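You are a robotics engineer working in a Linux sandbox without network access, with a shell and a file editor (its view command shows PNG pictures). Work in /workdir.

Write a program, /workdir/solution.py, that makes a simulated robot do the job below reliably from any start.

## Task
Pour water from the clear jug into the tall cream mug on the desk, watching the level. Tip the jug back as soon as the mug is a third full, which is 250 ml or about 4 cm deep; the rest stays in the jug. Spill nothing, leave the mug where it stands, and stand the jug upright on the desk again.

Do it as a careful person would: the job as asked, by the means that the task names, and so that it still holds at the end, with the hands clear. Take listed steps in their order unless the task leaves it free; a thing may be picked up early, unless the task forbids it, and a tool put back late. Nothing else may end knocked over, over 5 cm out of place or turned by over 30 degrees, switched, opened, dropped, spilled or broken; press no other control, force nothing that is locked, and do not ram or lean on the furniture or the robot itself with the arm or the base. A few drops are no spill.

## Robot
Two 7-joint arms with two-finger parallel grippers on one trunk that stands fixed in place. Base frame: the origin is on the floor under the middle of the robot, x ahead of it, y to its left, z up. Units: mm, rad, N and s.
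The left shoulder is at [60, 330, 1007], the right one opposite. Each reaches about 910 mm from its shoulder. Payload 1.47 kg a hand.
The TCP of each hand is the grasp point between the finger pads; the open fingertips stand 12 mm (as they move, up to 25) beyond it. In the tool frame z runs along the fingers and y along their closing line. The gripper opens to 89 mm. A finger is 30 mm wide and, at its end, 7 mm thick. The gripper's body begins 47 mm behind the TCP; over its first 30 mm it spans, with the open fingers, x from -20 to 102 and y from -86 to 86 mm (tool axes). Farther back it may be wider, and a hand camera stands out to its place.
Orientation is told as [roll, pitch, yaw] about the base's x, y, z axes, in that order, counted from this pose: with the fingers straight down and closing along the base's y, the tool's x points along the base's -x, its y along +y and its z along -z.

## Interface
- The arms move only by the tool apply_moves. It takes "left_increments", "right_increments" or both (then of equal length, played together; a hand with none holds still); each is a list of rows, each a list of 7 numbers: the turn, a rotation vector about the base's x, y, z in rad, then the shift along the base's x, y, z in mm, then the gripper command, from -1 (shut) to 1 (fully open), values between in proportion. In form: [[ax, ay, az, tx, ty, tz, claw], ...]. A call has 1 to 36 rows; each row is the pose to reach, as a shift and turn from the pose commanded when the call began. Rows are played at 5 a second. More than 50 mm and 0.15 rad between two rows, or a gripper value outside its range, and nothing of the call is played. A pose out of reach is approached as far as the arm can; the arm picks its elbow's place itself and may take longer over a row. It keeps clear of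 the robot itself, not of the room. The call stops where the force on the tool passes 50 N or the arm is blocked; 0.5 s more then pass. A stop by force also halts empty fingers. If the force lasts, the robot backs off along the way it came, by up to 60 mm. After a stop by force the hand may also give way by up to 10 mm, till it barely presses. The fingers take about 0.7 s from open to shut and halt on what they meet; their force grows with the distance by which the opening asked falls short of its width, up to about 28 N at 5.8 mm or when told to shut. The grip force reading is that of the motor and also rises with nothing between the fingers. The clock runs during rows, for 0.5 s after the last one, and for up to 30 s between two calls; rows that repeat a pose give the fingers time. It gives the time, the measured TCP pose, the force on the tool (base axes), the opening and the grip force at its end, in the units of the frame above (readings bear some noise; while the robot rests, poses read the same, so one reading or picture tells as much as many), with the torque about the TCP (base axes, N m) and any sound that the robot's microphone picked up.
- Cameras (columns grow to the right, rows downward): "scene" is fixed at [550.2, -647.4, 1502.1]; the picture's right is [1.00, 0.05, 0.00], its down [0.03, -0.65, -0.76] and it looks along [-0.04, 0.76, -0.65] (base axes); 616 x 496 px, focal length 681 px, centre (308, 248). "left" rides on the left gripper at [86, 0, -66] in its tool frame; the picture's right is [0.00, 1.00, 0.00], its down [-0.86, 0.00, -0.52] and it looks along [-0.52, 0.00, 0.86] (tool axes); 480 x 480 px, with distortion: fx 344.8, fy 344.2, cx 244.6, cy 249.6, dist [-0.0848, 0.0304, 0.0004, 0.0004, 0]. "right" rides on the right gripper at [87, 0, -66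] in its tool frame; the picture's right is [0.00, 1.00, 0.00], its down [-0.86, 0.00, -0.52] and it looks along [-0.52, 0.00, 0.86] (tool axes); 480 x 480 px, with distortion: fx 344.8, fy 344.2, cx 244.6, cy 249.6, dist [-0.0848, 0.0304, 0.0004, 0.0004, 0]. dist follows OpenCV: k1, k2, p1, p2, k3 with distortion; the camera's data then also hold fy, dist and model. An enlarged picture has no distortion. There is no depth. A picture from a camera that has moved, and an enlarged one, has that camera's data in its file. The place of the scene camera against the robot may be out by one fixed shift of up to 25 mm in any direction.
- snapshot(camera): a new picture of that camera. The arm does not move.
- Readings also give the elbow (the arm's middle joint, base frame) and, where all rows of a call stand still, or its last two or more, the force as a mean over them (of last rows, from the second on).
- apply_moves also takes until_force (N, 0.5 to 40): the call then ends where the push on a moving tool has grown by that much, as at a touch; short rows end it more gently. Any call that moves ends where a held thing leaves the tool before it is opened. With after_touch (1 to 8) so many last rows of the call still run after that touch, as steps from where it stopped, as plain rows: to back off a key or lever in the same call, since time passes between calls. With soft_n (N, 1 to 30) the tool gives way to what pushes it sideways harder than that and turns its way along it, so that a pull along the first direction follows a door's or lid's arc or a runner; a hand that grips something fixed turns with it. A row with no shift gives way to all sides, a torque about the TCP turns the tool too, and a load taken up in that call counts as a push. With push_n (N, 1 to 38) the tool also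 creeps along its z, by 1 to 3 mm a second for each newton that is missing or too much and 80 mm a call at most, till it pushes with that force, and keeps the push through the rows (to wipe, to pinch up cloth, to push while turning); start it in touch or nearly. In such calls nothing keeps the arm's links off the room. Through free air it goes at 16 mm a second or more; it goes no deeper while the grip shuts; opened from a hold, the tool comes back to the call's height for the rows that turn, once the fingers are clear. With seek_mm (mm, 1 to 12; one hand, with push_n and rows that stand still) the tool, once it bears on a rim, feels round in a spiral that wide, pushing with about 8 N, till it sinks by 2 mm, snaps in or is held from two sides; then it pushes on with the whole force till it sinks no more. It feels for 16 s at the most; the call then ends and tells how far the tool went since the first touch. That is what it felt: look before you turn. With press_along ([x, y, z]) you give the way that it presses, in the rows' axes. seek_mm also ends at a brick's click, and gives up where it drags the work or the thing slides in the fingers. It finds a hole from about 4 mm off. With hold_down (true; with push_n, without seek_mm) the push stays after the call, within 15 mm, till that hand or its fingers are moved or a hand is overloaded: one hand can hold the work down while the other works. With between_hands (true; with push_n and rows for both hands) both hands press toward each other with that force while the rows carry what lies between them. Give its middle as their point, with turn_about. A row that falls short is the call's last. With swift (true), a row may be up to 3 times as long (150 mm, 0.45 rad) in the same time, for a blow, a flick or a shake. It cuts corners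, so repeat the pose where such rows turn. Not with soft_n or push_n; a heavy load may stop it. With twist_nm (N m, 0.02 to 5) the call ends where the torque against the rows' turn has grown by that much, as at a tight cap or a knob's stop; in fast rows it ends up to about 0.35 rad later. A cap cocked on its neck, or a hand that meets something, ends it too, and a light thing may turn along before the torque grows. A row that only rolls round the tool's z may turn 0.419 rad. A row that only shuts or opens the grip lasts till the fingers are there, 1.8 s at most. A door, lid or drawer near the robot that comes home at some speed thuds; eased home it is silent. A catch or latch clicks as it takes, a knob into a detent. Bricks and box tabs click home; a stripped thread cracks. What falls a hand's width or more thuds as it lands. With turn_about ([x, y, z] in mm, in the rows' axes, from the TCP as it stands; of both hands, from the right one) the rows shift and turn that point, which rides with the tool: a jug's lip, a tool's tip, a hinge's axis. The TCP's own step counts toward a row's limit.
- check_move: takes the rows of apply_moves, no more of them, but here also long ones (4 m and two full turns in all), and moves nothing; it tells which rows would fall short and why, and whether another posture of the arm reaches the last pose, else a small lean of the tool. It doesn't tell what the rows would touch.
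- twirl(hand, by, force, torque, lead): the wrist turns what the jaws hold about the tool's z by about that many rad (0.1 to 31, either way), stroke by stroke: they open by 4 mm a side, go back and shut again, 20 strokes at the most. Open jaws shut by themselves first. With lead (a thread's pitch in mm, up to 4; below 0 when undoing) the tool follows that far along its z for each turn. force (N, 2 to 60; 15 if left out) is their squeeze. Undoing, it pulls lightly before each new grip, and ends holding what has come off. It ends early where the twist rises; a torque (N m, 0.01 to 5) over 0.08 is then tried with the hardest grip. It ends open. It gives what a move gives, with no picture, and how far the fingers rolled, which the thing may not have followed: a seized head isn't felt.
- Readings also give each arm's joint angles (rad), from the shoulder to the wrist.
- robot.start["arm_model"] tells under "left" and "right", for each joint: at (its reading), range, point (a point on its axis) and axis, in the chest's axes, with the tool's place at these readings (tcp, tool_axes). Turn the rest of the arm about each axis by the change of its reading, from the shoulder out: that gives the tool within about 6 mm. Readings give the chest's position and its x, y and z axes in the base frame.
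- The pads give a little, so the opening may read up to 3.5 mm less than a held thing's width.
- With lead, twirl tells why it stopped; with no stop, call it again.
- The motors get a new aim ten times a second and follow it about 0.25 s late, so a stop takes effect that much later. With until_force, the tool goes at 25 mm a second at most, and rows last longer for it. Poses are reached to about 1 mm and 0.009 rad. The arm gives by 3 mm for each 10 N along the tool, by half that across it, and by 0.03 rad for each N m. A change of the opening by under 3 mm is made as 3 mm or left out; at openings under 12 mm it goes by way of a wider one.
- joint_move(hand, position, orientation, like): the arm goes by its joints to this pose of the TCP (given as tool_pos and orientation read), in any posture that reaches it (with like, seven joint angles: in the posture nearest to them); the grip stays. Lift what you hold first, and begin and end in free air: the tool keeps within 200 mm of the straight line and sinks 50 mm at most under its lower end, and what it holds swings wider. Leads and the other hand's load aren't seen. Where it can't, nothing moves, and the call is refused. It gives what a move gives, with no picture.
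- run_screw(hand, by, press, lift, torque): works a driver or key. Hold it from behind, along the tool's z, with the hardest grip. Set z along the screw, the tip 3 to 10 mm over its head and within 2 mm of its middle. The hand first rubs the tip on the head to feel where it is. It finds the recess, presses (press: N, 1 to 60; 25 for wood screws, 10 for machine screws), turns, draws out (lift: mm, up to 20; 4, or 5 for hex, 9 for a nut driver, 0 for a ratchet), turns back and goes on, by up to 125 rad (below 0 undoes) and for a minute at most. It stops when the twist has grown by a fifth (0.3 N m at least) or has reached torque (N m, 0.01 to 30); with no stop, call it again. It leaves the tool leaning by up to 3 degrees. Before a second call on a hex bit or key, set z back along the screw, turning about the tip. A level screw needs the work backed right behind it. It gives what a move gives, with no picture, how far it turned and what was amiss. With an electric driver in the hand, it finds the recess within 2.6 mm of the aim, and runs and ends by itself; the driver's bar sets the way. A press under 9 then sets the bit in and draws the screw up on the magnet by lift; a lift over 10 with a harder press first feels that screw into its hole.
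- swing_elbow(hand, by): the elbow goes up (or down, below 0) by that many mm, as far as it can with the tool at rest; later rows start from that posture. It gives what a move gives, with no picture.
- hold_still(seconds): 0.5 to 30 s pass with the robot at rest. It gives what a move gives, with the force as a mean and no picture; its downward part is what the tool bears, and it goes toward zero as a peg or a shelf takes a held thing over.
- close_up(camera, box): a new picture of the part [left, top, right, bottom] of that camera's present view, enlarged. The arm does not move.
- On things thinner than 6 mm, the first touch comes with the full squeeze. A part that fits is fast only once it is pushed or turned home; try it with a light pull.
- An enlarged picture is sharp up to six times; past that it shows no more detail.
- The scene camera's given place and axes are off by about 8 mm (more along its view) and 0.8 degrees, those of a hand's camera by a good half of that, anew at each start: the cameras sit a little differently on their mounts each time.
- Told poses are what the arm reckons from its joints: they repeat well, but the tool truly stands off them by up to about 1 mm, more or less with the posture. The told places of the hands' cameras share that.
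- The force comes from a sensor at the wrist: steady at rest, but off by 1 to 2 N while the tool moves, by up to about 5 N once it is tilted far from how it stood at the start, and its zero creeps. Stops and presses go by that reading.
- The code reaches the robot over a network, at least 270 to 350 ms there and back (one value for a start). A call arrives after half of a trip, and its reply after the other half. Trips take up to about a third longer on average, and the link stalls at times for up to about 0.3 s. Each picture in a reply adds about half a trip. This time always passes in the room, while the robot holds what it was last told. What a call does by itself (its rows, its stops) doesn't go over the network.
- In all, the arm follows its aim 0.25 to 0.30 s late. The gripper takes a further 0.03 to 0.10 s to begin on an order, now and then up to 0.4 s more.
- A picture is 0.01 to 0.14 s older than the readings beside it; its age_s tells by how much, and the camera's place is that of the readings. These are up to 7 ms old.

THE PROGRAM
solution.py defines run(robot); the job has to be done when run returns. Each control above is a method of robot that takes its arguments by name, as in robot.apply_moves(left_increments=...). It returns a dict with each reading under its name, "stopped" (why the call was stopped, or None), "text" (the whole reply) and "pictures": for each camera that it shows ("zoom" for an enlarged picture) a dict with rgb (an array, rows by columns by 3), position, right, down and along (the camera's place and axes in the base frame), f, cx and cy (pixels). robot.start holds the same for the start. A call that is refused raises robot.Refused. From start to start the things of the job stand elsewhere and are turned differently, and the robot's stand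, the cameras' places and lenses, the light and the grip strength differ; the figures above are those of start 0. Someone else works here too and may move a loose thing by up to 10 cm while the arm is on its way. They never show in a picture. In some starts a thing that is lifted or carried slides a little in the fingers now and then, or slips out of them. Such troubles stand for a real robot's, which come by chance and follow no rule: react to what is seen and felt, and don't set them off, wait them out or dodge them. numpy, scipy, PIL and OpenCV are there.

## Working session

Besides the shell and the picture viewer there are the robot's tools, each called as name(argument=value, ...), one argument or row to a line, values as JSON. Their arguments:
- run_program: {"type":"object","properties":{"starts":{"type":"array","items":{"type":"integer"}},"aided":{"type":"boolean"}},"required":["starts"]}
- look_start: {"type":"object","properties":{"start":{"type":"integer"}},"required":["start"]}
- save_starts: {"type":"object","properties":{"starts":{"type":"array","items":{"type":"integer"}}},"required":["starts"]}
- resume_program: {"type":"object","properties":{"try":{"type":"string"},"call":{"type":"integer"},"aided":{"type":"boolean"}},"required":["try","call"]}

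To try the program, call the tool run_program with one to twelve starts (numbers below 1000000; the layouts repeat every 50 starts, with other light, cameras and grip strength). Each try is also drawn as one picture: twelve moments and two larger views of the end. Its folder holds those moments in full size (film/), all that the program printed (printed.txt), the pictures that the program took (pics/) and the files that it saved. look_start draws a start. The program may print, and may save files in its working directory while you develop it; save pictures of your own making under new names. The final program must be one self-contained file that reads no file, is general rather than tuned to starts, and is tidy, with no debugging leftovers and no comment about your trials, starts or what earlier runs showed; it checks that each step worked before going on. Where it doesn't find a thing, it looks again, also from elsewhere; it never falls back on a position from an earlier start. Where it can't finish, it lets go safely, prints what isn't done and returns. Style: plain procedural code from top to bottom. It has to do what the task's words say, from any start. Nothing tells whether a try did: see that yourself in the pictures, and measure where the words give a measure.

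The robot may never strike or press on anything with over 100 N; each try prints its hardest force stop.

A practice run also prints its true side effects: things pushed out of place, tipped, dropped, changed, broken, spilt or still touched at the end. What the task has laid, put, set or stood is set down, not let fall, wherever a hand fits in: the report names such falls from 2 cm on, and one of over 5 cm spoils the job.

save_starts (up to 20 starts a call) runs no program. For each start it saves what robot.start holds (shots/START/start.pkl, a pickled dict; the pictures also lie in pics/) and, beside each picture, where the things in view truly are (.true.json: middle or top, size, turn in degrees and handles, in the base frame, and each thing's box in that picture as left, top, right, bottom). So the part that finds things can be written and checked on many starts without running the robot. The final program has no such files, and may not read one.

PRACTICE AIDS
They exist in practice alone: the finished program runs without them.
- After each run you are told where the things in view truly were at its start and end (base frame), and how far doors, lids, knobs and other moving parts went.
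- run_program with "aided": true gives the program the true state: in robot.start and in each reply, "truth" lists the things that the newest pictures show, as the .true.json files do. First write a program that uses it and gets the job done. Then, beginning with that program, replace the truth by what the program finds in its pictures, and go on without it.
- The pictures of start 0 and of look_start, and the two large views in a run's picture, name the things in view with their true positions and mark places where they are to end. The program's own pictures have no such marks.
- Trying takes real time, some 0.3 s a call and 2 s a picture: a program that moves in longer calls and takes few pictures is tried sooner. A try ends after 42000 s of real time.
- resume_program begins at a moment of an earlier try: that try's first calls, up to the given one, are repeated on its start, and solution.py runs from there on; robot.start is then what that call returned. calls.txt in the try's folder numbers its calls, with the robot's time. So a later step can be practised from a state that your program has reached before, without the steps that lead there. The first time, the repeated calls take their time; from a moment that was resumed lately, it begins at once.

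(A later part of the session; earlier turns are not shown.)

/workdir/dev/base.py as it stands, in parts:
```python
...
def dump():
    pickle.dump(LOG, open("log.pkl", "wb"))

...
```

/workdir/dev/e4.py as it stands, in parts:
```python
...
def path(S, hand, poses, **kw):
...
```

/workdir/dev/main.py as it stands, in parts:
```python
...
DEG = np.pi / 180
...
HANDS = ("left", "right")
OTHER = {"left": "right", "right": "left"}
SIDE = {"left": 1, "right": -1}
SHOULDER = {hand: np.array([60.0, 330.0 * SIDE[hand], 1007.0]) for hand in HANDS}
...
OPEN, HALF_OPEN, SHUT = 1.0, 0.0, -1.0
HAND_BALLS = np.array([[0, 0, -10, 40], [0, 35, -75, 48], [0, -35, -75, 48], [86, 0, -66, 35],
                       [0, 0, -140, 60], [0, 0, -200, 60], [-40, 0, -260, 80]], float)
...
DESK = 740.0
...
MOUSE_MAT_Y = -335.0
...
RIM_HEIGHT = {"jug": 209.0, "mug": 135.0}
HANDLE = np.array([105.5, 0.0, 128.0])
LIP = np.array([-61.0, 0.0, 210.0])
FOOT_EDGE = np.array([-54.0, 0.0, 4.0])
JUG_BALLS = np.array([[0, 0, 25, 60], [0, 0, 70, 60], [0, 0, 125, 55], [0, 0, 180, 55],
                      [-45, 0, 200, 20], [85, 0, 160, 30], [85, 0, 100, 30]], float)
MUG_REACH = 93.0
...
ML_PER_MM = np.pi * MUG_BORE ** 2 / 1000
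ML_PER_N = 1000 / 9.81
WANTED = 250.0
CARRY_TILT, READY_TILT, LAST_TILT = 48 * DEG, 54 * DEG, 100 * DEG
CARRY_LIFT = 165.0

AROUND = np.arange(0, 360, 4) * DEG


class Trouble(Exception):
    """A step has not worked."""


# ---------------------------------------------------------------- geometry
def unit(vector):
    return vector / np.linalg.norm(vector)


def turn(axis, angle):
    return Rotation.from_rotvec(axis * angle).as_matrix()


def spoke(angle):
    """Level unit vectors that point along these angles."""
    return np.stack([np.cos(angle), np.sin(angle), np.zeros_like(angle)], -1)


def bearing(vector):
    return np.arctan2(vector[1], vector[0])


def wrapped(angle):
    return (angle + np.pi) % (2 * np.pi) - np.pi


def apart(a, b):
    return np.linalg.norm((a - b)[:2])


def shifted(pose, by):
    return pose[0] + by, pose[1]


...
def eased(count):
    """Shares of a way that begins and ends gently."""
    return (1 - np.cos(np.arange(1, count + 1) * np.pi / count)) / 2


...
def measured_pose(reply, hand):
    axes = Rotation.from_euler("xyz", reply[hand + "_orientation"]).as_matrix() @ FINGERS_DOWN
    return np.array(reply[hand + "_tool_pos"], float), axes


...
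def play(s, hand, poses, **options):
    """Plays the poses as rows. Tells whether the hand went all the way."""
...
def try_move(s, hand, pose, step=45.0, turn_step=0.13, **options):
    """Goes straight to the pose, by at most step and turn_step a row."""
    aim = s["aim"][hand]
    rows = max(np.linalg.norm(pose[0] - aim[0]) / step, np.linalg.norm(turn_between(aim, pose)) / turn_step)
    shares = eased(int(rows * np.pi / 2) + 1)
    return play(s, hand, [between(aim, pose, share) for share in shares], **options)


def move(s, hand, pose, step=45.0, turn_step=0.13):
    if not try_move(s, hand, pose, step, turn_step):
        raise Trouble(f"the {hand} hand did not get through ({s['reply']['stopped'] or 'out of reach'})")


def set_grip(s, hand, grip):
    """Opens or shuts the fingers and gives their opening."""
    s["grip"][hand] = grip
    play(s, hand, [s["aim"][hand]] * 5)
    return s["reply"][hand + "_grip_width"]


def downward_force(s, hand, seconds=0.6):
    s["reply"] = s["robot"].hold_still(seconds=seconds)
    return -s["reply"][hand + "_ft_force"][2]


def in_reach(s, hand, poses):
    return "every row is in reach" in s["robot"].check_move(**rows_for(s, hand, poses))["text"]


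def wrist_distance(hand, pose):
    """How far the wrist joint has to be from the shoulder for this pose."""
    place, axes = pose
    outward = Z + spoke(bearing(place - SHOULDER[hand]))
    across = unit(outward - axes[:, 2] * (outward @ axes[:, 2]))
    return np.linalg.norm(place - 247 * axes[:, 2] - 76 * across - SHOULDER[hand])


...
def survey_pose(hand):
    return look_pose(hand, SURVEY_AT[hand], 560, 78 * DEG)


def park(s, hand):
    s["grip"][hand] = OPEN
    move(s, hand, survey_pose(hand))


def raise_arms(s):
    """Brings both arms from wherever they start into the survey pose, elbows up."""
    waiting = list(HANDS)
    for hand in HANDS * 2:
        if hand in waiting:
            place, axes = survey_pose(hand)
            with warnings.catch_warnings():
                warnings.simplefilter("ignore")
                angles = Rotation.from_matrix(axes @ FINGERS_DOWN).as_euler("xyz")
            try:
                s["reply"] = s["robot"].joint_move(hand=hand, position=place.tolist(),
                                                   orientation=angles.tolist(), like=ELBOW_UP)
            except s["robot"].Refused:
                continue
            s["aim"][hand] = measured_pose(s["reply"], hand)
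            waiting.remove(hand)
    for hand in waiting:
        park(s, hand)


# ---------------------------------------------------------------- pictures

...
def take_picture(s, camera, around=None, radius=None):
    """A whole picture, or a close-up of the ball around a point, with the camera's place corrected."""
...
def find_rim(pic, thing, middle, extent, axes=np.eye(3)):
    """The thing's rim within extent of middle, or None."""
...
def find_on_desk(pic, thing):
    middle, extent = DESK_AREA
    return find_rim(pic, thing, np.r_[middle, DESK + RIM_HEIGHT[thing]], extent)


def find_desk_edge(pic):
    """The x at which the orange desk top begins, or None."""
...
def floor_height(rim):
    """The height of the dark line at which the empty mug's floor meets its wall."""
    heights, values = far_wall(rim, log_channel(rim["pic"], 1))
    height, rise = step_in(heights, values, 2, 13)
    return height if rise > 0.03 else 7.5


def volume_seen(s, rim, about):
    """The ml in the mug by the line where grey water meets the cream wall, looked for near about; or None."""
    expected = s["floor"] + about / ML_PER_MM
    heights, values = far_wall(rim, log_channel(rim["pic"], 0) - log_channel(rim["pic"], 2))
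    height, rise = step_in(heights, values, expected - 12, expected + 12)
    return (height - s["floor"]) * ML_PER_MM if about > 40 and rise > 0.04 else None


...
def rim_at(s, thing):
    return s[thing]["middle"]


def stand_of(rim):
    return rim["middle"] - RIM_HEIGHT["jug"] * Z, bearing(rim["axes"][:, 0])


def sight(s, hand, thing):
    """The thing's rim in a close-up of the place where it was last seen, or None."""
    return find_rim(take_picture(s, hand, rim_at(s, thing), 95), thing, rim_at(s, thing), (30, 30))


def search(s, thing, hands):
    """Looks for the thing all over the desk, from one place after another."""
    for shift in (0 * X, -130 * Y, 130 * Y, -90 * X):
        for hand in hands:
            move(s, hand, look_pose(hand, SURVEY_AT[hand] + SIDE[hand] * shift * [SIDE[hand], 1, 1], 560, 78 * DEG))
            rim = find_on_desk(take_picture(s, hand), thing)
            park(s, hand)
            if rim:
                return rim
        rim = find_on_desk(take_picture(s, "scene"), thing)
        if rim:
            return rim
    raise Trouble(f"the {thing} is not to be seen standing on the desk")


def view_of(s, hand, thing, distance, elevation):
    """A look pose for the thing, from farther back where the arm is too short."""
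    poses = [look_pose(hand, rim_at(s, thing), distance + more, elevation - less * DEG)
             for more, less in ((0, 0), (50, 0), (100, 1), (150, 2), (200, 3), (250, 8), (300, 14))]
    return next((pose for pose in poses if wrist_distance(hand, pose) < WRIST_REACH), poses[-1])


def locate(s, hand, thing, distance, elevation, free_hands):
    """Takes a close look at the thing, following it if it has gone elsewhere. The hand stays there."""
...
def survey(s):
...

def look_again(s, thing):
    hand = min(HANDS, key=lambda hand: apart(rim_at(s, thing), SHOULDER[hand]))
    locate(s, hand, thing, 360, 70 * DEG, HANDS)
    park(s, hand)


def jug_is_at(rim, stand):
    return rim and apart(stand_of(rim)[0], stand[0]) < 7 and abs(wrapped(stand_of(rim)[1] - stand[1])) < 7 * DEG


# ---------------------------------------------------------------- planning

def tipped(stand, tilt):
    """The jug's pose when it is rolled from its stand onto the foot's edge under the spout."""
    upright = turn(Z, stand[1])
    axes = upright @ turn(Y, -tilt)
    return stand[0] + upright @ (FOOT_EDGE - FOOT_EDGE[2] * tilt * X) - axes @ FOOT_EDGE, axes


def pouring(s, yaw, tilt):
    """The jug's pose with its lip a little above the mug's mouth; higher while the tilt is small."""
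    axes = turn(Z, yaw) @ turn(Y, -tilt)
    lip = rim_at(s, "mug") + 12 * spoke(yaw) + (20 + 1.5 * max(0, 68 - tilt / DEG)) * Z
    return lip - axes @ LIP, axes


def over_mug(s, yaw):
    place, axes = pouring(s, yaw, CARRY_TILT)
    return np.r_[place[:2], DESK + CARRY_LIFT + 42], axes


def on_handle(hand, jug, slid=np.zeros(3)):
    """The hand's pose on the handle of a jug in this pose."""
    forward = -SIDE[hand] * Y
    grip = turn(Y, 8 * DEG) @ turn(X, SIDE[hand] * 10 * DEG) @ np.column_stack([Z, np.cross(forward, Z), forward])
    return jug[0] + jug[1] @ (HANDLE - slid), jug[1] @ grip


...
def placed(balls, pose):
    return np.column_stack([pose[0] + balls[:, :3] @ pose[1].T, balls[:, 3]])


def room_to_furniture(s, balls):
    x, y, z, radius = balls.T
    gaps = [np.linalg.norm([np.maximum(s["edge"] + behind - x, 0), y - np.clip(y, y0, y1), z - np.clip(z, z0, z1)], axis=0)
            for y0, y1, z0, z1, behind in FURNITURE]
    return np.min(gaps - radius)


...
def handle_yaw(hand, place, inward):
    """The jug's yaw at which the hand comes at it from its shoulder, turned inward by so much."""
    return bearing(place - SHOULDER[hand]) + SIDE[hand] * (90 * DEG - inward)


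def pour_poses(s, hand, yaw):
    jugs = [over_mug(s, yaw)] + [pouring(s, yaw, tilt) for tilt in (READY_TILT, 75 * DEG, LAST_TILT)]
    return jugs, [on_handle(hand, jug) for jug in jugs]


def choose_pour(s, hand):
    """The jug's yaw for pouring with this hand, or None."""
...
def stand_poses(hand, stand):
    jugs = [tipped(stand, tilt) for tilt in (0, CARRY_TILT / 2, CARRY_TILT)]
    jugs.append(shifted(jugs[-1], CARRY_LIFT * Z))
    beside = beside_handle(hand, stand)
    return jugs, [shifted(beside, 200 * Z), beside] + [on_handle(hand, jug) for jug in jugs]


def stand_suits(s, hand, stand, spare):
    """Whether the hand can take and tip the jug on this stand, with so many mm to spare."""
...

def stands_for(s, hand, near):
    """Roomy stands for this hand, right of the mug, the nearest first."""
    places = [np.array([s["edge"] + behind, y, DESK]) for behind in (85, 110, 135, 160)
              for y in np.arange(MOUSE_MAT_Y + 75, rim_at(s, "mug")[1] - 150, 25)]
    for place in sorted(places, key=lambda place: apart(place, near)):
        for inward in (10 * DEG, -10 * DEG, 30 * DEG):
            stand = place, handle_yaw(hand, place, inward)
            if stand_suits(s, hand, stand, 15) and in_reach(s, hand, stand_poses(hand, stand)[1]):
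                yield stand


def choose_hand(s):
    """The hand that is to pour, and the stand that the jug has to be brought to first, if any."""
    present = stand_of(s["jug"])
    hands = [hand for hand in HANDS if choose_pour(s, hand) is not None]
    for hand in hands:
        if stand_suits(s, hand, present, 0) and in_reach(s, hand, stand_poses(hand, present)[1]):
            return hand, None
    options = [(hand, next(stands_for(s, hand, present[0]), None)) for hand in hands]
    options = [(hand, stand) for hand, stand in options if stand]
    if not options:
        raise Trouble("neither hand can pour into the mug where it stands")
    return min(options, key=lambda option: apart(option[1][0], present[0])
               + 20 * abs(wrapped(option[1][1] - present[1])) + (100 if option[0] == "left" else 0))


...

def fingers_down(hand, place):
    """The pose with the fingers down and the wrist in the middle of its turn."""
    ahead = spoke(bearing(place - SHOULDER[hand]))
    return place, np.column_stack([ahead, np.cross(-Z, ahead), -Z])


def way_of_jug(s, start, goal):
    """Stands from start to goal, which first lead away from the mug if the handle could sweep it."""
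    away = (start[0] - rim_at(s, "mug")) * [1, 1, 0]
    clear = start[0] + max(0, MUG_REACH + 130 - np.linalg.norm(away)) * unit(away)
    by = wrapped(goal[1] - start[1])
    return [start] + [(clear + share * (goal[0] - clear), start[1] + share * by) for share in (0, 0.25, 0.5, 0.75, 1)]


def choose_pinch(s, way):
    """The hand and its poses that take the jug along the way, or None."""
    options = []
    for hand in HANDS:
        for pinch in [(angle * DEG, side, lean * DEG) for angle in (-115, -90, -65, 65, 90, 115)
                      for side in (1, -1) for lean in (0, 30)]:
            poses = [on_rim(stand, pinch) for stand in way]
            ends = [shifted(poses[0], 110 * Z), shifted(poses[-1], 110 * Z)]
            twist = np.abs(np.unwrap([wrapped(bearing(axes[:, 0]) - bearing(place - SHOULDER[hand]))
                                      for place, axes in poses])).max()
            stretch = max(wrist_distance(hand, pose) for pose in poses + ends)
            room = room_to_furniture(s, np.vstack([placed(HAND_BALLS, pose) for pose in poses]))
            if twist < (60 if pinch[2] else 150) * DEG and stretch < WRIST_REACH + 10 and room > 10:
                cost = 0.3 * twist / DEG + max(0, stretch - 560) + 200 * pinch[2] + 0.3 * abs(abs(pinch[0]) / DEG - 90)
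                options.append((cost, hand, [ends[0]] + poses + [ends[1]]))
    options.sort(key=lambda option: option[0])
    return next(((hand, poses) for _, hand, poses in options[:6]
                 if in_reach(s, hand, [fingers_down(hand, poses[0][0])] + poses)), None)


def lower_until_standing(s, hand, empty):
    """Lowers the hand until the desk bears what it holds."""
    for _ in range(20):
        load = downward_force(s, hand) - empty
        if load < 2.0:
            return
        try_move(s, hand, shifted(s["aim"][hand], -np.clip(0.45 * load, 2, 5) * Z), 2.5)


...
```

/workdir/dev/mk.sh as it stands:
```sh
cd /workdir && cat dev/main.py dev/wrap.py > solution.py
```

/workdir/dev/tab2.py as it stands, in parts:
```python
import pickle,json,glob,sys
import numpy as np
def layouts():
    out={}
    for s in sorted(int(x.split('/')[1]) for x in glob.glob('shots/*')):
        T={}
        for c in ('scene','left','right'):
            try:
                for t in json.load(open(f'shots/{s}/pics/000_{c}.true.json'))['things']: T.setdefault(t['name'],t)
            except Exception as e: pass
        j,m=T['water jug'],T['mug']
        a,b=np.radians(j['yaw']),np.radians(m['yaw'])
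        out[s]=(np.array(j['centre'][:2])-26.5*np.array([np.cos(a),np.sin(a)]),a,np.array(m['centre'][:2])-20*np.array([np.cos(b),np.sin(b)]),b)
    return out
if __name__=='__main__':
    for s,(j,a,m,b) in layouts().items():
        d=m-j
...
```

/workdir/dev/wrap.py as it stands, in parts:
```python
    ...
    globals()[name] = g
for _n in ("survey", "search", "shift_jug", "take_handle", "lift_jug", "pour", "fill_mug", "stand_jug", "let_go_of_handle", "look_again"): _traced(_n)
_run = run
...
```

```bash
cd /workdir && python3 - <<'E'
s=open('dev/main.py').read()
def rep(a,b,n=1):
    global s
    assert s.count(a)>=1,a
    s=s.replace(a,b)
def between(a,b,new):
    global s
    i=s.index(a); j=s.index(b,i) if b else len(s)
    s=s[:i]+new+s[j:]
rep('''WANTED = 250.0
CARRY_TILT, READY_TILT, LAST_TILT = 48 * DEG, 54 * DEG, 100 * DEG
CARRY_LIFT = 165.0
''','''CARRY_TILT, READY_TILT, LAST_TILT = 48 * DEG, 54 * DEG, 100 * DEG
CARRY_HEIGHT = DESK + 205

# The pour
WANTED, ENOUGH = 250.0, 225.0
PORTION = 48.0          # for each step of tilt; enough for a steady stream, as a trickle sprays
ML_PER_DEG = 24.5
AT_ONCE = 0.6           # the share of the water set going that arrives within one step
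RUN_ON = 0.3            # the share of a step's water that still follows when the jug is tipped back
''')
rep('''    return -s["reply"][hand + "_ft_force"][2]
''','''    return -s["reply"][hand + "_mean force"][2]
''')
rep('''    move(s, hand, survey_pose(hand))

''','''    move(s, hand, survey_pose(hand))
    s["aim"][hand] = measured_pose(s["reply"], hand)[0], s["aim"][hand][1]


def fingers_down(hand, place):
    """The pose with the fingers down and the wrist in the middle of its turn."""
    ahead = spoke(bearing(place - SHOULDER[hand]))
    return place, np.column_stack([ahead, np.cross(-Z, ahead), -Z])


def withdraw(s, hand):
    """Takes the empty hand straight up, clear of the things on the desk, and parks it."""
    place, axes = s["aim"][hand]
    clear = np.r_[place[:2], max(place[2], DESK + 310)]
    move(s, hand, (clear, axes), 30)
    if axes[2, 2] < -0.8:
        move(s, hand, fingers_down(hand, clear))
    park(s, hand)

''')
rep('''            s["aim"][hand] = measured_pose(s["reply"], hand)
            waiting.remove(hand)''','''            s["aim"][hand] = measured_pose(s["reply"], hand) if s["reply"]["stopped"] else (place, axes)
            waiting.remove(hand)''')
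rep('''    return (height - s["floor"]) * ML_PER_MM if about > 40 and rise > 0.04 else None
''','''    if rise > 0.045:
        return max(height - s["floor"], 0) * ML_PER_MM
    return 0.0 if about < 30 else None
''')
rep("SURVEY_AT[hand] + SIDE[hand] * shift * [SIDE[hand], 1, 1]","SURVEY_AT[hand] + shift")
between("def look_again","# ---------------------------------------------------------------- planning",'''def look_again(s, thing):
    hand = min(HANDS, key=lambda hand: apart(rim_at(s, thing), SHOULDER[hand]))
    locate(s, hand, thing, 360, 70 * DEG, HANDS)
    park(s, hand)


def jug_is_at(rim, stand):
    return rim and apart(stand_of(rim)[0], stand[0]) < 7 and abs(wrapped(stand_of(rim)[1] - stand[1])) < 7 * DEG


def mug_has_moved(s, pic):
    """Whether the picture shows the mug away from where it was last seen."""
    rim = find_on_desk(pic, "mug")
    moved = rim and apart(rim["middle"], rim_at(s, "mug")) > 20
    if moved:
        s["mug"] = rim
    return moved


''')
between("def pouring(","def on_handle",'''def hanging(lip, yaw, tilt):
    axes = turn(Z, yaw) @ turn(Y, -tilt)
    return lip - axes @ LIP, axes


def pouring(s, yaw, tilt):
    """The jug's pose with its lip just above the mug's mouth; higher while the tilt is small."""
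    return hanging(rim_at(s, "mug") + 17 * spoke(yaw) + (14 + 1.6 * max(0, 69 - tilt / DEG)) * Z, yaw, tilt)


def aloft(jug):
    """The pose straight above this one in which the jug is carried, high enough to pass over the mug."""
    place, axes = hanging(jug[0] + jug[1] @ LIP, bearing(jug[1][:, 1]) - 90 * DEG, CARRY_TILT)
    return np.r_[place[:2], CARRY_HEIGHT], axes


''')
rep('''    jugs = [over_mug(s, yaw)] + [pouring(s, yaw, tilt) for tilt in (READY_TILT, 75 * DEG, LAST_TILT)]
''','''    jugs = [pouring(s, yaw, tilt) for tilt in (READY_TILT, 75 * DEG, LAST_TILT)]
    jugs.insert(0, aloft(jugs[0]))
''')
rep("jugs.append(shifted(jugs[-1], CARRY_LIFT * Z))","jugs.append(aloft(jugs[-1]))")
between("def stands_for","def choose_hand",'''def stands_for(s, hand, near):
    """Roomy stands for this hand, the nearest first."""
    places = [np.array([s["edge"] + behind, y, DESK]) for behind in (85, 110, 135, 160)
              for y in np.arange(MOUSE_MAT_Y + 75, 380, 25)]
    for place in sorted(places, key=lambda place: apart(place, near)):
        for inward in (10 * DEG, -10 * DEG, 30 * DEG):
            stand = place, handle_yaw(hand, place, inward)
            same_side = (place[1] < rim_at(s, "mug")[1]) == (near[1] < rim_at(s, "mug")[1])
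            if (same_side and apart(place, rim_at(s, "mug")) > MUG_REACH + 135 and stand_suits(s, hand, stand, 15)
                    and in_reach(s, hand, stand_poses(hand, stand)[1])):
                yield stand


''')
between("def fingers_down(hand, place):\n    \"\"\"The pose with the fingers down and the wrist in the middle of its turn.\"\"\"\n    ahead = spoke(bearing(place - SHOULDER[hand]))\n    return place, np.column_stack([ahead, np.cross(-Z, ahead), -Z])\n\n\ndef way_of_jug","def choose_pinch",'''def way_of_jug(s, start, goal):
    """Stands from start to goal, which first lead away from the mug if it is near; None if they are not clear."""
    away = (start[0] - rim_at(s, "mug")) * [1, 1, 0]
    clear = start[0] + max(0, MUG_REACH + 130 - np.linalg.norm(away)) * unit(away)
    clear[0] = max(clear[0], min(start[0][0], s["edge"] + 55))
    by = wrapped(goal[1] - start[1])
    way = [start] + [(clear + share * (goal[0] - clear), start[1] + share * by) for share in np.linspace(0, 1, 7)]
    balls = [placed(JUG_BALLS, tipped(stand, 0)) for stand in way]
    for room in (room_to_mug, room_to_furniture):
        if room(s, np.vstack(balls[2:])) < min(room(s, balls[0]), 3):
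            return None
    return way


''')
between("def lower_until_standing","",'''def plan_shift(s, start, goal):
    """The way, hand and poses that bring the jug to the goal, or as far toward it as one pinch goes."""
    shoulder = min(SHOULDER.values(), key=lambda shoulder: apart(start[0], shoulder))
    nearer = np.r_[s["edge"] + 85, start[0][1] + np.clip(shoulder[1] - start[0][1], -40, 40), DESK]
    halfway = (start[0] + goal[0]) / 2
    for target in (goal, (halfway, goal[1]), (goal[0], start[1]), (halfway, start[1]), (nearer, start[1])):
        if target is goal or apart(target[0], start[0]) > 20 or abs(wrapped(target[1] - start[1])) > 20 * DEG:
            way = way_of_jug(s, start, target)
            choice = way and choose_pinch(s, way)
            if choice:
                return way, *choice
    raise Trouble("the jug cannot be turned where it stands")


def lower_until_standing(s, hand, empty):
    """Lowers the hand until the desk bears what it holds."""
    for _ in range(20):
        load = downward_force(s, hand) - empty
        if load < 2.0:
            return
        try_move(s, hand, shifted(s["aim"][hand], -np.clip(0.45 * load, 2, 5) * Z), 2.5)


def shift_jug(s, goal):
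    """Carries the jug by its rim, just clear of the desk, for as long as its whole weight hangs in the fingers."""
    start = stand_of(s["jug"])
    way, hand, (above, *poses, _) = plan_shift(s, start, goal)
    s["grip"][hand] = HALF_OPEN
    move(s, hand, fingers_down(hand, above[0] + 20 * Z))
    move(s, hand, above)
    if not mug_has_moved(s, take_picture(s, OTHER[hand])):
        move(s, hand, shifted(poses[0], 70 * Z))
        unmoved = jug_is_at(find_rim(take_picture(s, hand), "jug", rim_at(s, "jug"), (15, 15)), start)
        if unmoved and try_move(s, hand, poses[0], 8, until_force=4):
            empty = downward_force(s, hand)
            if 2 < set_grip(s, hand, SHUT) < 14 and try_move(s, hand, shifted(poses[0], 18 * Z), 5):
                for stand, pose in zip(way[1:], poses[1:]):
                    if (downward_force(s, hand) - empty < 6
                            or not try_move(s, hand, shifted(pose, 18 * Z), 10, 0.11, until_force=5)):
                        break
                    s["jug"] = dict(s["jug"], middle=stand[0] + RIM_HEIGHT["jug"] * Z)
            lower_until_standing(s, hand, empty)
            set_grip(s, hand, HALF_OPEN)
    withdraw(s, hand)


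# ---------------------------------------------------------------- the jug by its handle

def take_handle(s, hand, stand):
    """Shuts the fingers on the handle while the other hand watches. Tells whether it is held."""
    watcher = OTHER[hand]
    above, beside, grasp = stand_poses(hand, stand)[1][:3]
    s["grip"][hand] = HALF_OPEN
    move(s, hand, above)
    move(s, hand, shifted(beside, 130 * Z))
    if not try_move(s, hand, beside, 8, until_force=5):
        return False
    move(s, watcher, view_of(s, watcher, "jug", 480, 62 * DEG))
    held = False
    if jug_is_at(sight(s, watcher, "jug"), stand) and try_move(s, hand, grasp, 8, until_force=4):
        s["empty"] = downward_force(s, hand)
        held = (11 < set_grip(s, hand, SHUT) < 22 and jug_is_at(sight(s, watcher, "jug"), stand)
                and not mug_has_moved(s, take_picture(s, watcher)))
    park(s, watcher)
    if not held:
        set_grip(s, hand, HALF_OPEN)
        move(s, hand, beside, 15)
    return held


def held_jug(s, hand):
    """The pose that the jug has in this hand, and its tilt."""
    place, tool = s["aim"][hand]
    axes = tool @ on_handle(hand, (np.zeros(3), np.eye(3)))[1].T
    return (place - axes @ HANDLE, axes), np.arctan2(axes[2, 0], axes[2, 2])


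def carry(s, hand, jug, step=25.0, turn_step=0.07):
    move(s, hand, on_handle(hand, jug), step, turn_step)
    if s["reply"][hand + "_grip_width"] < 10:
        raise Trouble("the handle has slipped out of the fingers")


def lift_jug(s, hand, stand):
    """Rolls the jug onto its foot's edge and lifts it."""
    if not play(s, hand, [on_handle(hand, tipped(stand, share * CARRY_TILT)) for share in eased(30)]):
        raise Trouble("the jug did not tip")
    carry(s, hand, shifted(tipped(stand, CARRY_TILT), 25 * Z), 8)
    if downward_force(s, hand) - s["empty"] < 6:
        raise Trouble("the jug did not come off the desk")
    carry(s, hand, aloft(tipped(stand, CARRY_TILT)))


def slide_in_hand(s, hand, jug):
    """How far the lip is off its place on a jug in this pose, in the jug's frame; None if it is not seen."""
    middle, to_lip = jug[0] + jug[1] @ (RIM_HEIGHT["jug"] * Z), LIP * [1, 1, 0]
    rim = find_rim(take_picture(s, OTHER[hand], middle, 100), "jug", middle, (30, 30), jug[1])
    return rim and (rim["by_size"] + rim["axes"] @ to_lip - middle) @ jug[1] - to_lip


def tilt_jug(s, hand, yaw, slid, start, end, rows):
    tilts = np.linspace(start, end, rows + 1)[1:]
    if not play(s, hand, [on_handle(hand, pouring(s, yaw, tilt), slid) for tilt in tilts]):
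        raise Trouble("the jug could not be tilted")
    return end


def watch_level(s, watcher, about):
    """Looks into the mug. Gives whether it is still under the spout, and the volume seen or None."""
    rim = sight(s, watcher, "mug")
    if not rim or apart(rim["middle"], rim_at(s, "mug")) > 8:
        return False, None
    return True, volume_seen(s, rim, about)


def pour(s, hand, yaw, slid):
    """Tilts the jug step by step, watching the level, and tips it back when that is reached or the mug has gone.

    The weight that the hand loses tells where to look for the level, and steadies its reading against waves.
    """
    weight_at_empty_mug = s["volume"] + ML_PER_N * downward_force(s, hand, 1.5)
    print("gauge %.0f" % weight_at_empty_mug)
    tilt, gain, in_place = READY_TILT, 0.0, True
    while in_place and tilt < LAST_TILT:
        missing = WANTED - s["volume"] - RUN_ON * gain
        if missing < RUN_ON * gain + 3:
            break
        portion = missing / max(1, round(missing / PORTION))
        step = np.clip((portion - (1 - AT_ONCE) * gain) / AT_ONCE, 0, 75) / ML_PER_DEG * DEG
        tilt = tilt_jug(s, hand, yaw, slid, tilt, tilt + step, 6)
        weight = -ML_PER_N * s["reply"][hand + "_ft_force"][2]
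        in_place, seen = watch_level(s, OTHER[hand], weight_at_empty_mug - weight)
        if seen is not None:
            weight_at_empty_mug += 0.5 * (seen + weight - weight_at_empty_mug)
        gain = max(weight_at_empty_mug - weight - s["volume"], 0)
        s["volume"] = weight_at_empty_mug - weight
        print("pour %.1f t %.1f load %.0f seen %s vol %.0f gain %.0f M %s" % (tilt / DEG, s["reply"]["time"], weight, seen and round(seen), s["volume"], gain, s["reply"][hand + "_moment"]))
    tilt_jug(s, hand, yaw, slid, tilt, READY_TILT, int((tilt - READY_TILT) / (2.5 * DEG)) + 1)
    weighed = weight_at_empty_mug - ML_PER_N * downward_force(s, hand, 1.5)
    seen = watch_level(s, OTHER[hand], weighed)[1]
    s["volume"] = weighed if seen is None else seen
    print("after load %.0f seen %s" % (weight_at_empty_mug - weighed, seen))


def fill_mug(s, hand):
    """Brings the lifted jug over the mug and pours, following the mug for as long as this hand reaches it."""
    watcher = OTHER[hand]
    for _ in range(4):
        yaw = choose_pour(s, hand)
        if yaw is None:
            return
        expected = rim_at(s, "mug")
        carry(s, hand, aloft(pouring(s, yaw, READY_TILT)))
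        rim = locate(s, watcher, "mug", 500, 62 * DEG, [watcher])
        if apart(rim["middle"], expected) < 15:
            if s["floor"] is None:
                s["floor"] = floor_height(rim)
            raised = shifted(pouring(s, yaw, READY_TILT), 20 * Z)
            carry(s, hand, raised)
            slid = slide_in_hand(s, hand, raised)
            print("floor", s["floor"], "slid", slid)
            if slid is None:
                slid = np.zeros(3)
            move(s, hand, on_handle(hand, pouring(s, yaw, READY_TILT), slid), 10)
            pour(s, hand, yaw, slid)
            carry(s, hand, aloft(held_jug(s, hand)[0]))
        park(s, watcher)
        if s["volume"] > ENOUGH:
            return


def touch_down(s, hand, stand):
    """Carries the jug to the stand and lowers it until the edge of its foot bears on the desk."""
    landing = tipped(stand, 40 * DEG)
    carry(s, hand, aloft(landing))
    carry(s, hand, shifted(landing, 30 * Z), 22, 0.05)
    if try_move(s, hand, on_handle(hand, shifted(landing, -25 * Z)), 2.5, until_force=4):
        raise Trouble("the desk was not felt under the jug")


def roll_upright(s, hand, stand):
    """Rolls the jug back onto its foot, keeping a part of its weight in the hand until it stands."""
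    jug, tilt = held_jug(s, hand)
    high = jug[0][2] - tipped(stand, tilt)[0][2]
    while tilt > -15 * DEG:
        load = downward_force(s, hand, 0.5) - s["empty"]
        print("down %.0f high %.1f load %.1f" % (tilt / DEG, high, load), s["reply"][hand + "_moment"])
        if tilt < 3 * DEG and load < 1.5:
            return
        if tilt > 10 * DEG:
            high += np.clip(0.3 * (4 - load), -3, 3)
        tilt -= (7 if tilt > 10 * DEG else 2.5) * DEG
        if not try_move(s, hand, on_handle(hand, shifted(tipped(stand, tilt), high * Z)), 10, 0.05):
            return


def put_back(s, hand, stand):
    """Stands the jug up again, from wherever the hand holds it, and lets go of the handle."""
    jug = held_jug(s, hand)[0]
    if (jug[0] + jug[1] @ FOOT_EDGE)[2] < DESK + 12:
        if s["reply"][hand + "_grip_width"] > 10:
            roll_upright(s, hand, stand)
    elif downward_force(s, hand) - s["empty"] > 4:
        carry(s, hand, aloft(jug))
        park(s, OTHER[hand])
        if not stand_suits(s, hand, stand, -5):
            stand = next(stands_for(s, hand, stand[0]), stand)
        touch_down(s, hand, stand)
        roll_upright(s, hand, stand)
        s["jug"] = dict(s["jug"], middle=stand[0] + RIM_HEIGHT["jug"] * Z)
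    set_grip(s, hand, HALF_OPEN)
    place, axes = s["aim"][hand]
    move(s, hand, (place - 70 * axes[:, 2], axes), 15)


def pour_with(s, hand):
    """One go at taking the jug, pouring and standing it up again."""
    stand = stand_of(s["jug"])
    if take_handle(s, hand, stand):
        s["holding"] = True
        try:
            lift_jug(s, hand, stand)
            fill_mug(s, hand)
        except Trouble as trouble:
            print(f"Putting the jug back, since {trouble}.")
        put_back(s, hand, stand)
        s["holding"] = False
    withdraw(s, hand)


# ---------------------------------------------------------------- the job

def run(robot):
    s = {"robot": robot, "reply": robot.start, "volume": 0.0, "floor": None, "holding": False,
         "aim": {hand: measured_pose(robot.start, hand) for hand in HANDS},
         "grip": {hand: OPEN for hand in HANDS},
         "camera_error": {camera: np.zeros(3) for camera in HANDS + ("scene",)}}
    try:
        survey(s)
        for _ in range(10):
            hand, goal = choose_hand(s)
            print("plan", hand, goal and (goal[0], round(goal[1] / DEG)))
            if goal:
                shift_jug(s, goal)
            else:
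                pour_with(s, hand)
            look_again(s, "mug")
            look_again(s, "jug")
            if s["volume"] > ENOUGH:
                print(f"Done: the mug holds about {s['volume']:.0f} ml and the jug stands on the desk.")
                return
        raise Trouble("the jug could not be brought to the mug")
    except (Trouble, robot.Refused) as trouble:
        print(f"Not done, since {trouble}. The mug holds about {s['volume']:.0f} of {WANTED:.0f} ml.")
''')
open('dev/main.py','w').write(s)
w=open('dev/wrap.py').read()
w=w.replace('"stand_jug", "let_go_of_handle", ','"put_back", ')
open('dev/wrap.py','w').write(w)
E
cat > dev/plan.py <<'E'
import sys; sys.path.insert(0,'dev')
import main
from main import *
from tab2 import layouts
import pickle
np.set_printoptions(precision=0,suppress=True)
main.in_reach=lambda *a:True
def sim(j,a,m,edge,verbose=True):
    s={'edge':edge,'mug':{'middle':np.r_[m,875]},'jug':{'middle':np.r_[j,949],'axes':turn(Z,a)}}
    out=''
    for k in range(5):
        try:
            hand,goal=choose_hand(s)
            if not goal:
                yaw=choose_pour(s,hand); jugs,hands=pour_poses(s,hand,yaw)
                out+=' POUR %s inward %.0f room %.0f stretch %.0f'%(hand,SIDE[hand]*wrapped(handle_yaw(hand,rim_at(s,'mug'),0)-yaw)/DEG,room_to_furniture(s,np.vstack([placed(JUG_BALLS,x) for x in jugs]+[placed(HAND_BALLS,x) for x in hands])),max(wrist_distance(hand,p) for p in hands)); return k,out
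            way,h,poses=plan_shift(s,stand_of(s['jug']),goal)
            out+=' | %s -> %s %.0f%s'%(h[0],way[-1][0][:2],way[-1][1]/DEG,' lean' if poses[0][1][2,2]>-0.99 else '')
            s['jug']={'middle':way[-1][0]+209*Z,'axes':turn(Z,way[-1][1])}
        except Trouble as t: return -1,out+' TROUBLE '+str(t)
    return -1,out+' LOOP'
import json,os
if not os.path.exists('dev/edges.json'):
    json.dump({k:find_desk_edge(pickle.load(open(f'shots/{k}/start.pkl','rb'))['pictures']['scene']) for k in layouts()},open('dev/edges.json','w'))
E=json.load(open('dev/edges.json'))
edge=lambda k:535+50*round((E[str(k)]-535)/50)
if __name__=='__main__':
  for k,(j,a,m,b) in layouts().items():
    print(k,edge(k),j,round(a/DEG),m,sim(j,a,m,edge(k))[1])
E
python3 dev/plan.py
```

```text
0 535 [ 686. -215.] 74 [710. -14.]  | r -> [ 645. -235.] -51 POUR right inward -20 room 35 stretch 472
1 585 [ 716. -135.] -67 [814. 270.]  | r -> [ 670. -175.] -67 | r -> [ 670. -215.] -67 | r -> [ 670. -255.] -67 | r -> [ 670. -210.] -67 | r -> [ 670. -250.] -67 LOOP
2 485 [ 629. -253.] 83 [556. 104.]  | r -> [ 645. -260.] -53 POUR right inward -5 room 39 stretch 420
3 535 [ 698. -244.] 110 [694. 109.]  | r -> [ 620. -284.] 110 | r -> [ 645. -260.] -53 POUR right inward -25 room 37 stretch 523
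4 535 [ 698. -212.] 163 [632.  76.]  | r -> [ 620. -252.] 163 | r -> [ 645. -260.] 307 POUR right inward -5 room 32 stretch 460
5 535 [ 594. -109.] -77 [620. 336.]  | r -> [ 620. -110.] 62 POUR left inward 0 room 134 stretch 347
6 585 [671. -69.] 92 [793. 216.]  | r -> [670. -60.] 67 POUR left inward -20 room 38 stretch 491
7 585 [ 679. -303.] 83 [720. 161.]  | r -> [ 670. -260.] 83 | r -> [ 670. -300.] 83 | r -> [ 670. -260.] 83 | r -> [ 670. -300.] 83 | r -> [ 670. -260.] 83 LOOP
8 485 [ 617. -128.] -67 [673. 278.]  | r -> [ 620. -135.] 40 POUR left inward -5 room 30 stretch 379
9 535 [ 619. -104.] -71 [854. 223.]  | r -> [ 620. -110.] 42 POUR left inward -50 room 11 stretch 601
10 535 [601.  72.] 96 [753. 295.]  | l -> [645.  15.] 72 POUR left inward -25 room 31 stretch 447
11 535 [652. -30.] -21 [720. 343.]  | r -> [645. -35.] 48 lean POUR left inward 0 room 35 stretch 439
12 585 [ 682. -209.] 175 [700.  58.]  | r -> [ 670. -210.] 311 POUR right inward -10 room 41 stretch 498
13 535 [633. -13.] -97 [807. 316.]  TROUBLE neither hand can pour into the mug where it stands
14 535 [604. -58.] 109 [683. 272.]  | r -> [620. -98.] 109 | r -> [ 620. -138.] 109 | r -> [ 620. -135.] -41 POUR right inward -20 room 1 stretch 615
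15 535 [627. -83.] 46 [583. 278.]  | r -> [620. -85.] -56 POUR right inward -5 room 40 stretch 557
16 585 [ 637. -202.] -78 [647.   9.]  TROUBLE neither hand can pour into the mug where it stands
17 485 [644. -85.] -102 [683. 239.]  | r -> [645. -85.] -57 POUR right inward -35 room 7 stretch 607
18 535 [ 689. -301.] -6 [741. 282.]  | r -> [ 645. -235.] 56 POUR left inward -15 room 32 stretch 432
19 535 [ 695. -299.] -138 [700. 242.]  | r -> [ 695. -260.] -74 POUR right inward -30 room 25 stretch 614
20 585 [ 705. -160.] 46 [700. 265.]  POUR left inward 0 room 83 stretch 423
21 485 [ 539. -168.] -42 [794. 331.]  TROUBLE neither hand can pour into the mug where it stands
22 485 [ 543. -107.] 10 [585.  72.]  | r -> [ 645. -210.] -48 POUR right inward -10 room 37 stretch 412
23 535 [601.  -8.] -52 [762. 289.]  | l -> [620. -10.] 49 POUR left inward -30 room 29 stretch 461
24 535 [ 625. -194.] 131 [578. 256.]  | r -> [ 645. -185.] 294 POUR right inward -0 room 36 stretch 554
25 585 [ 745. -174.] 97 [858. 267.]  | r -> [ 720. -160.] 63 lean POUR left inward -50 room 25 stretch 599
26 485 [ 647. -264.] 90 [634. -11.]  TROUBLE neither hand can pour into the mug where it stands
27 535 [703.  14.] -94 [768. 380.]  | l -> [620.  54.] -94 lean | l -> [620.  94.] -94 | l -> [620. 134.] -94 | l -> [620. 115.] 59 POUR left inward -35 room 12 stretch 475
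28 535 [605. -68.] -103 [682. 170.]  | r -> [620. -60.] -54 POUR right inward -25 room 36 stretch 549
29 535 [ 624. -242.] -51 [626. 310.]  POUR right inward -15 room 28 stretch 603
```

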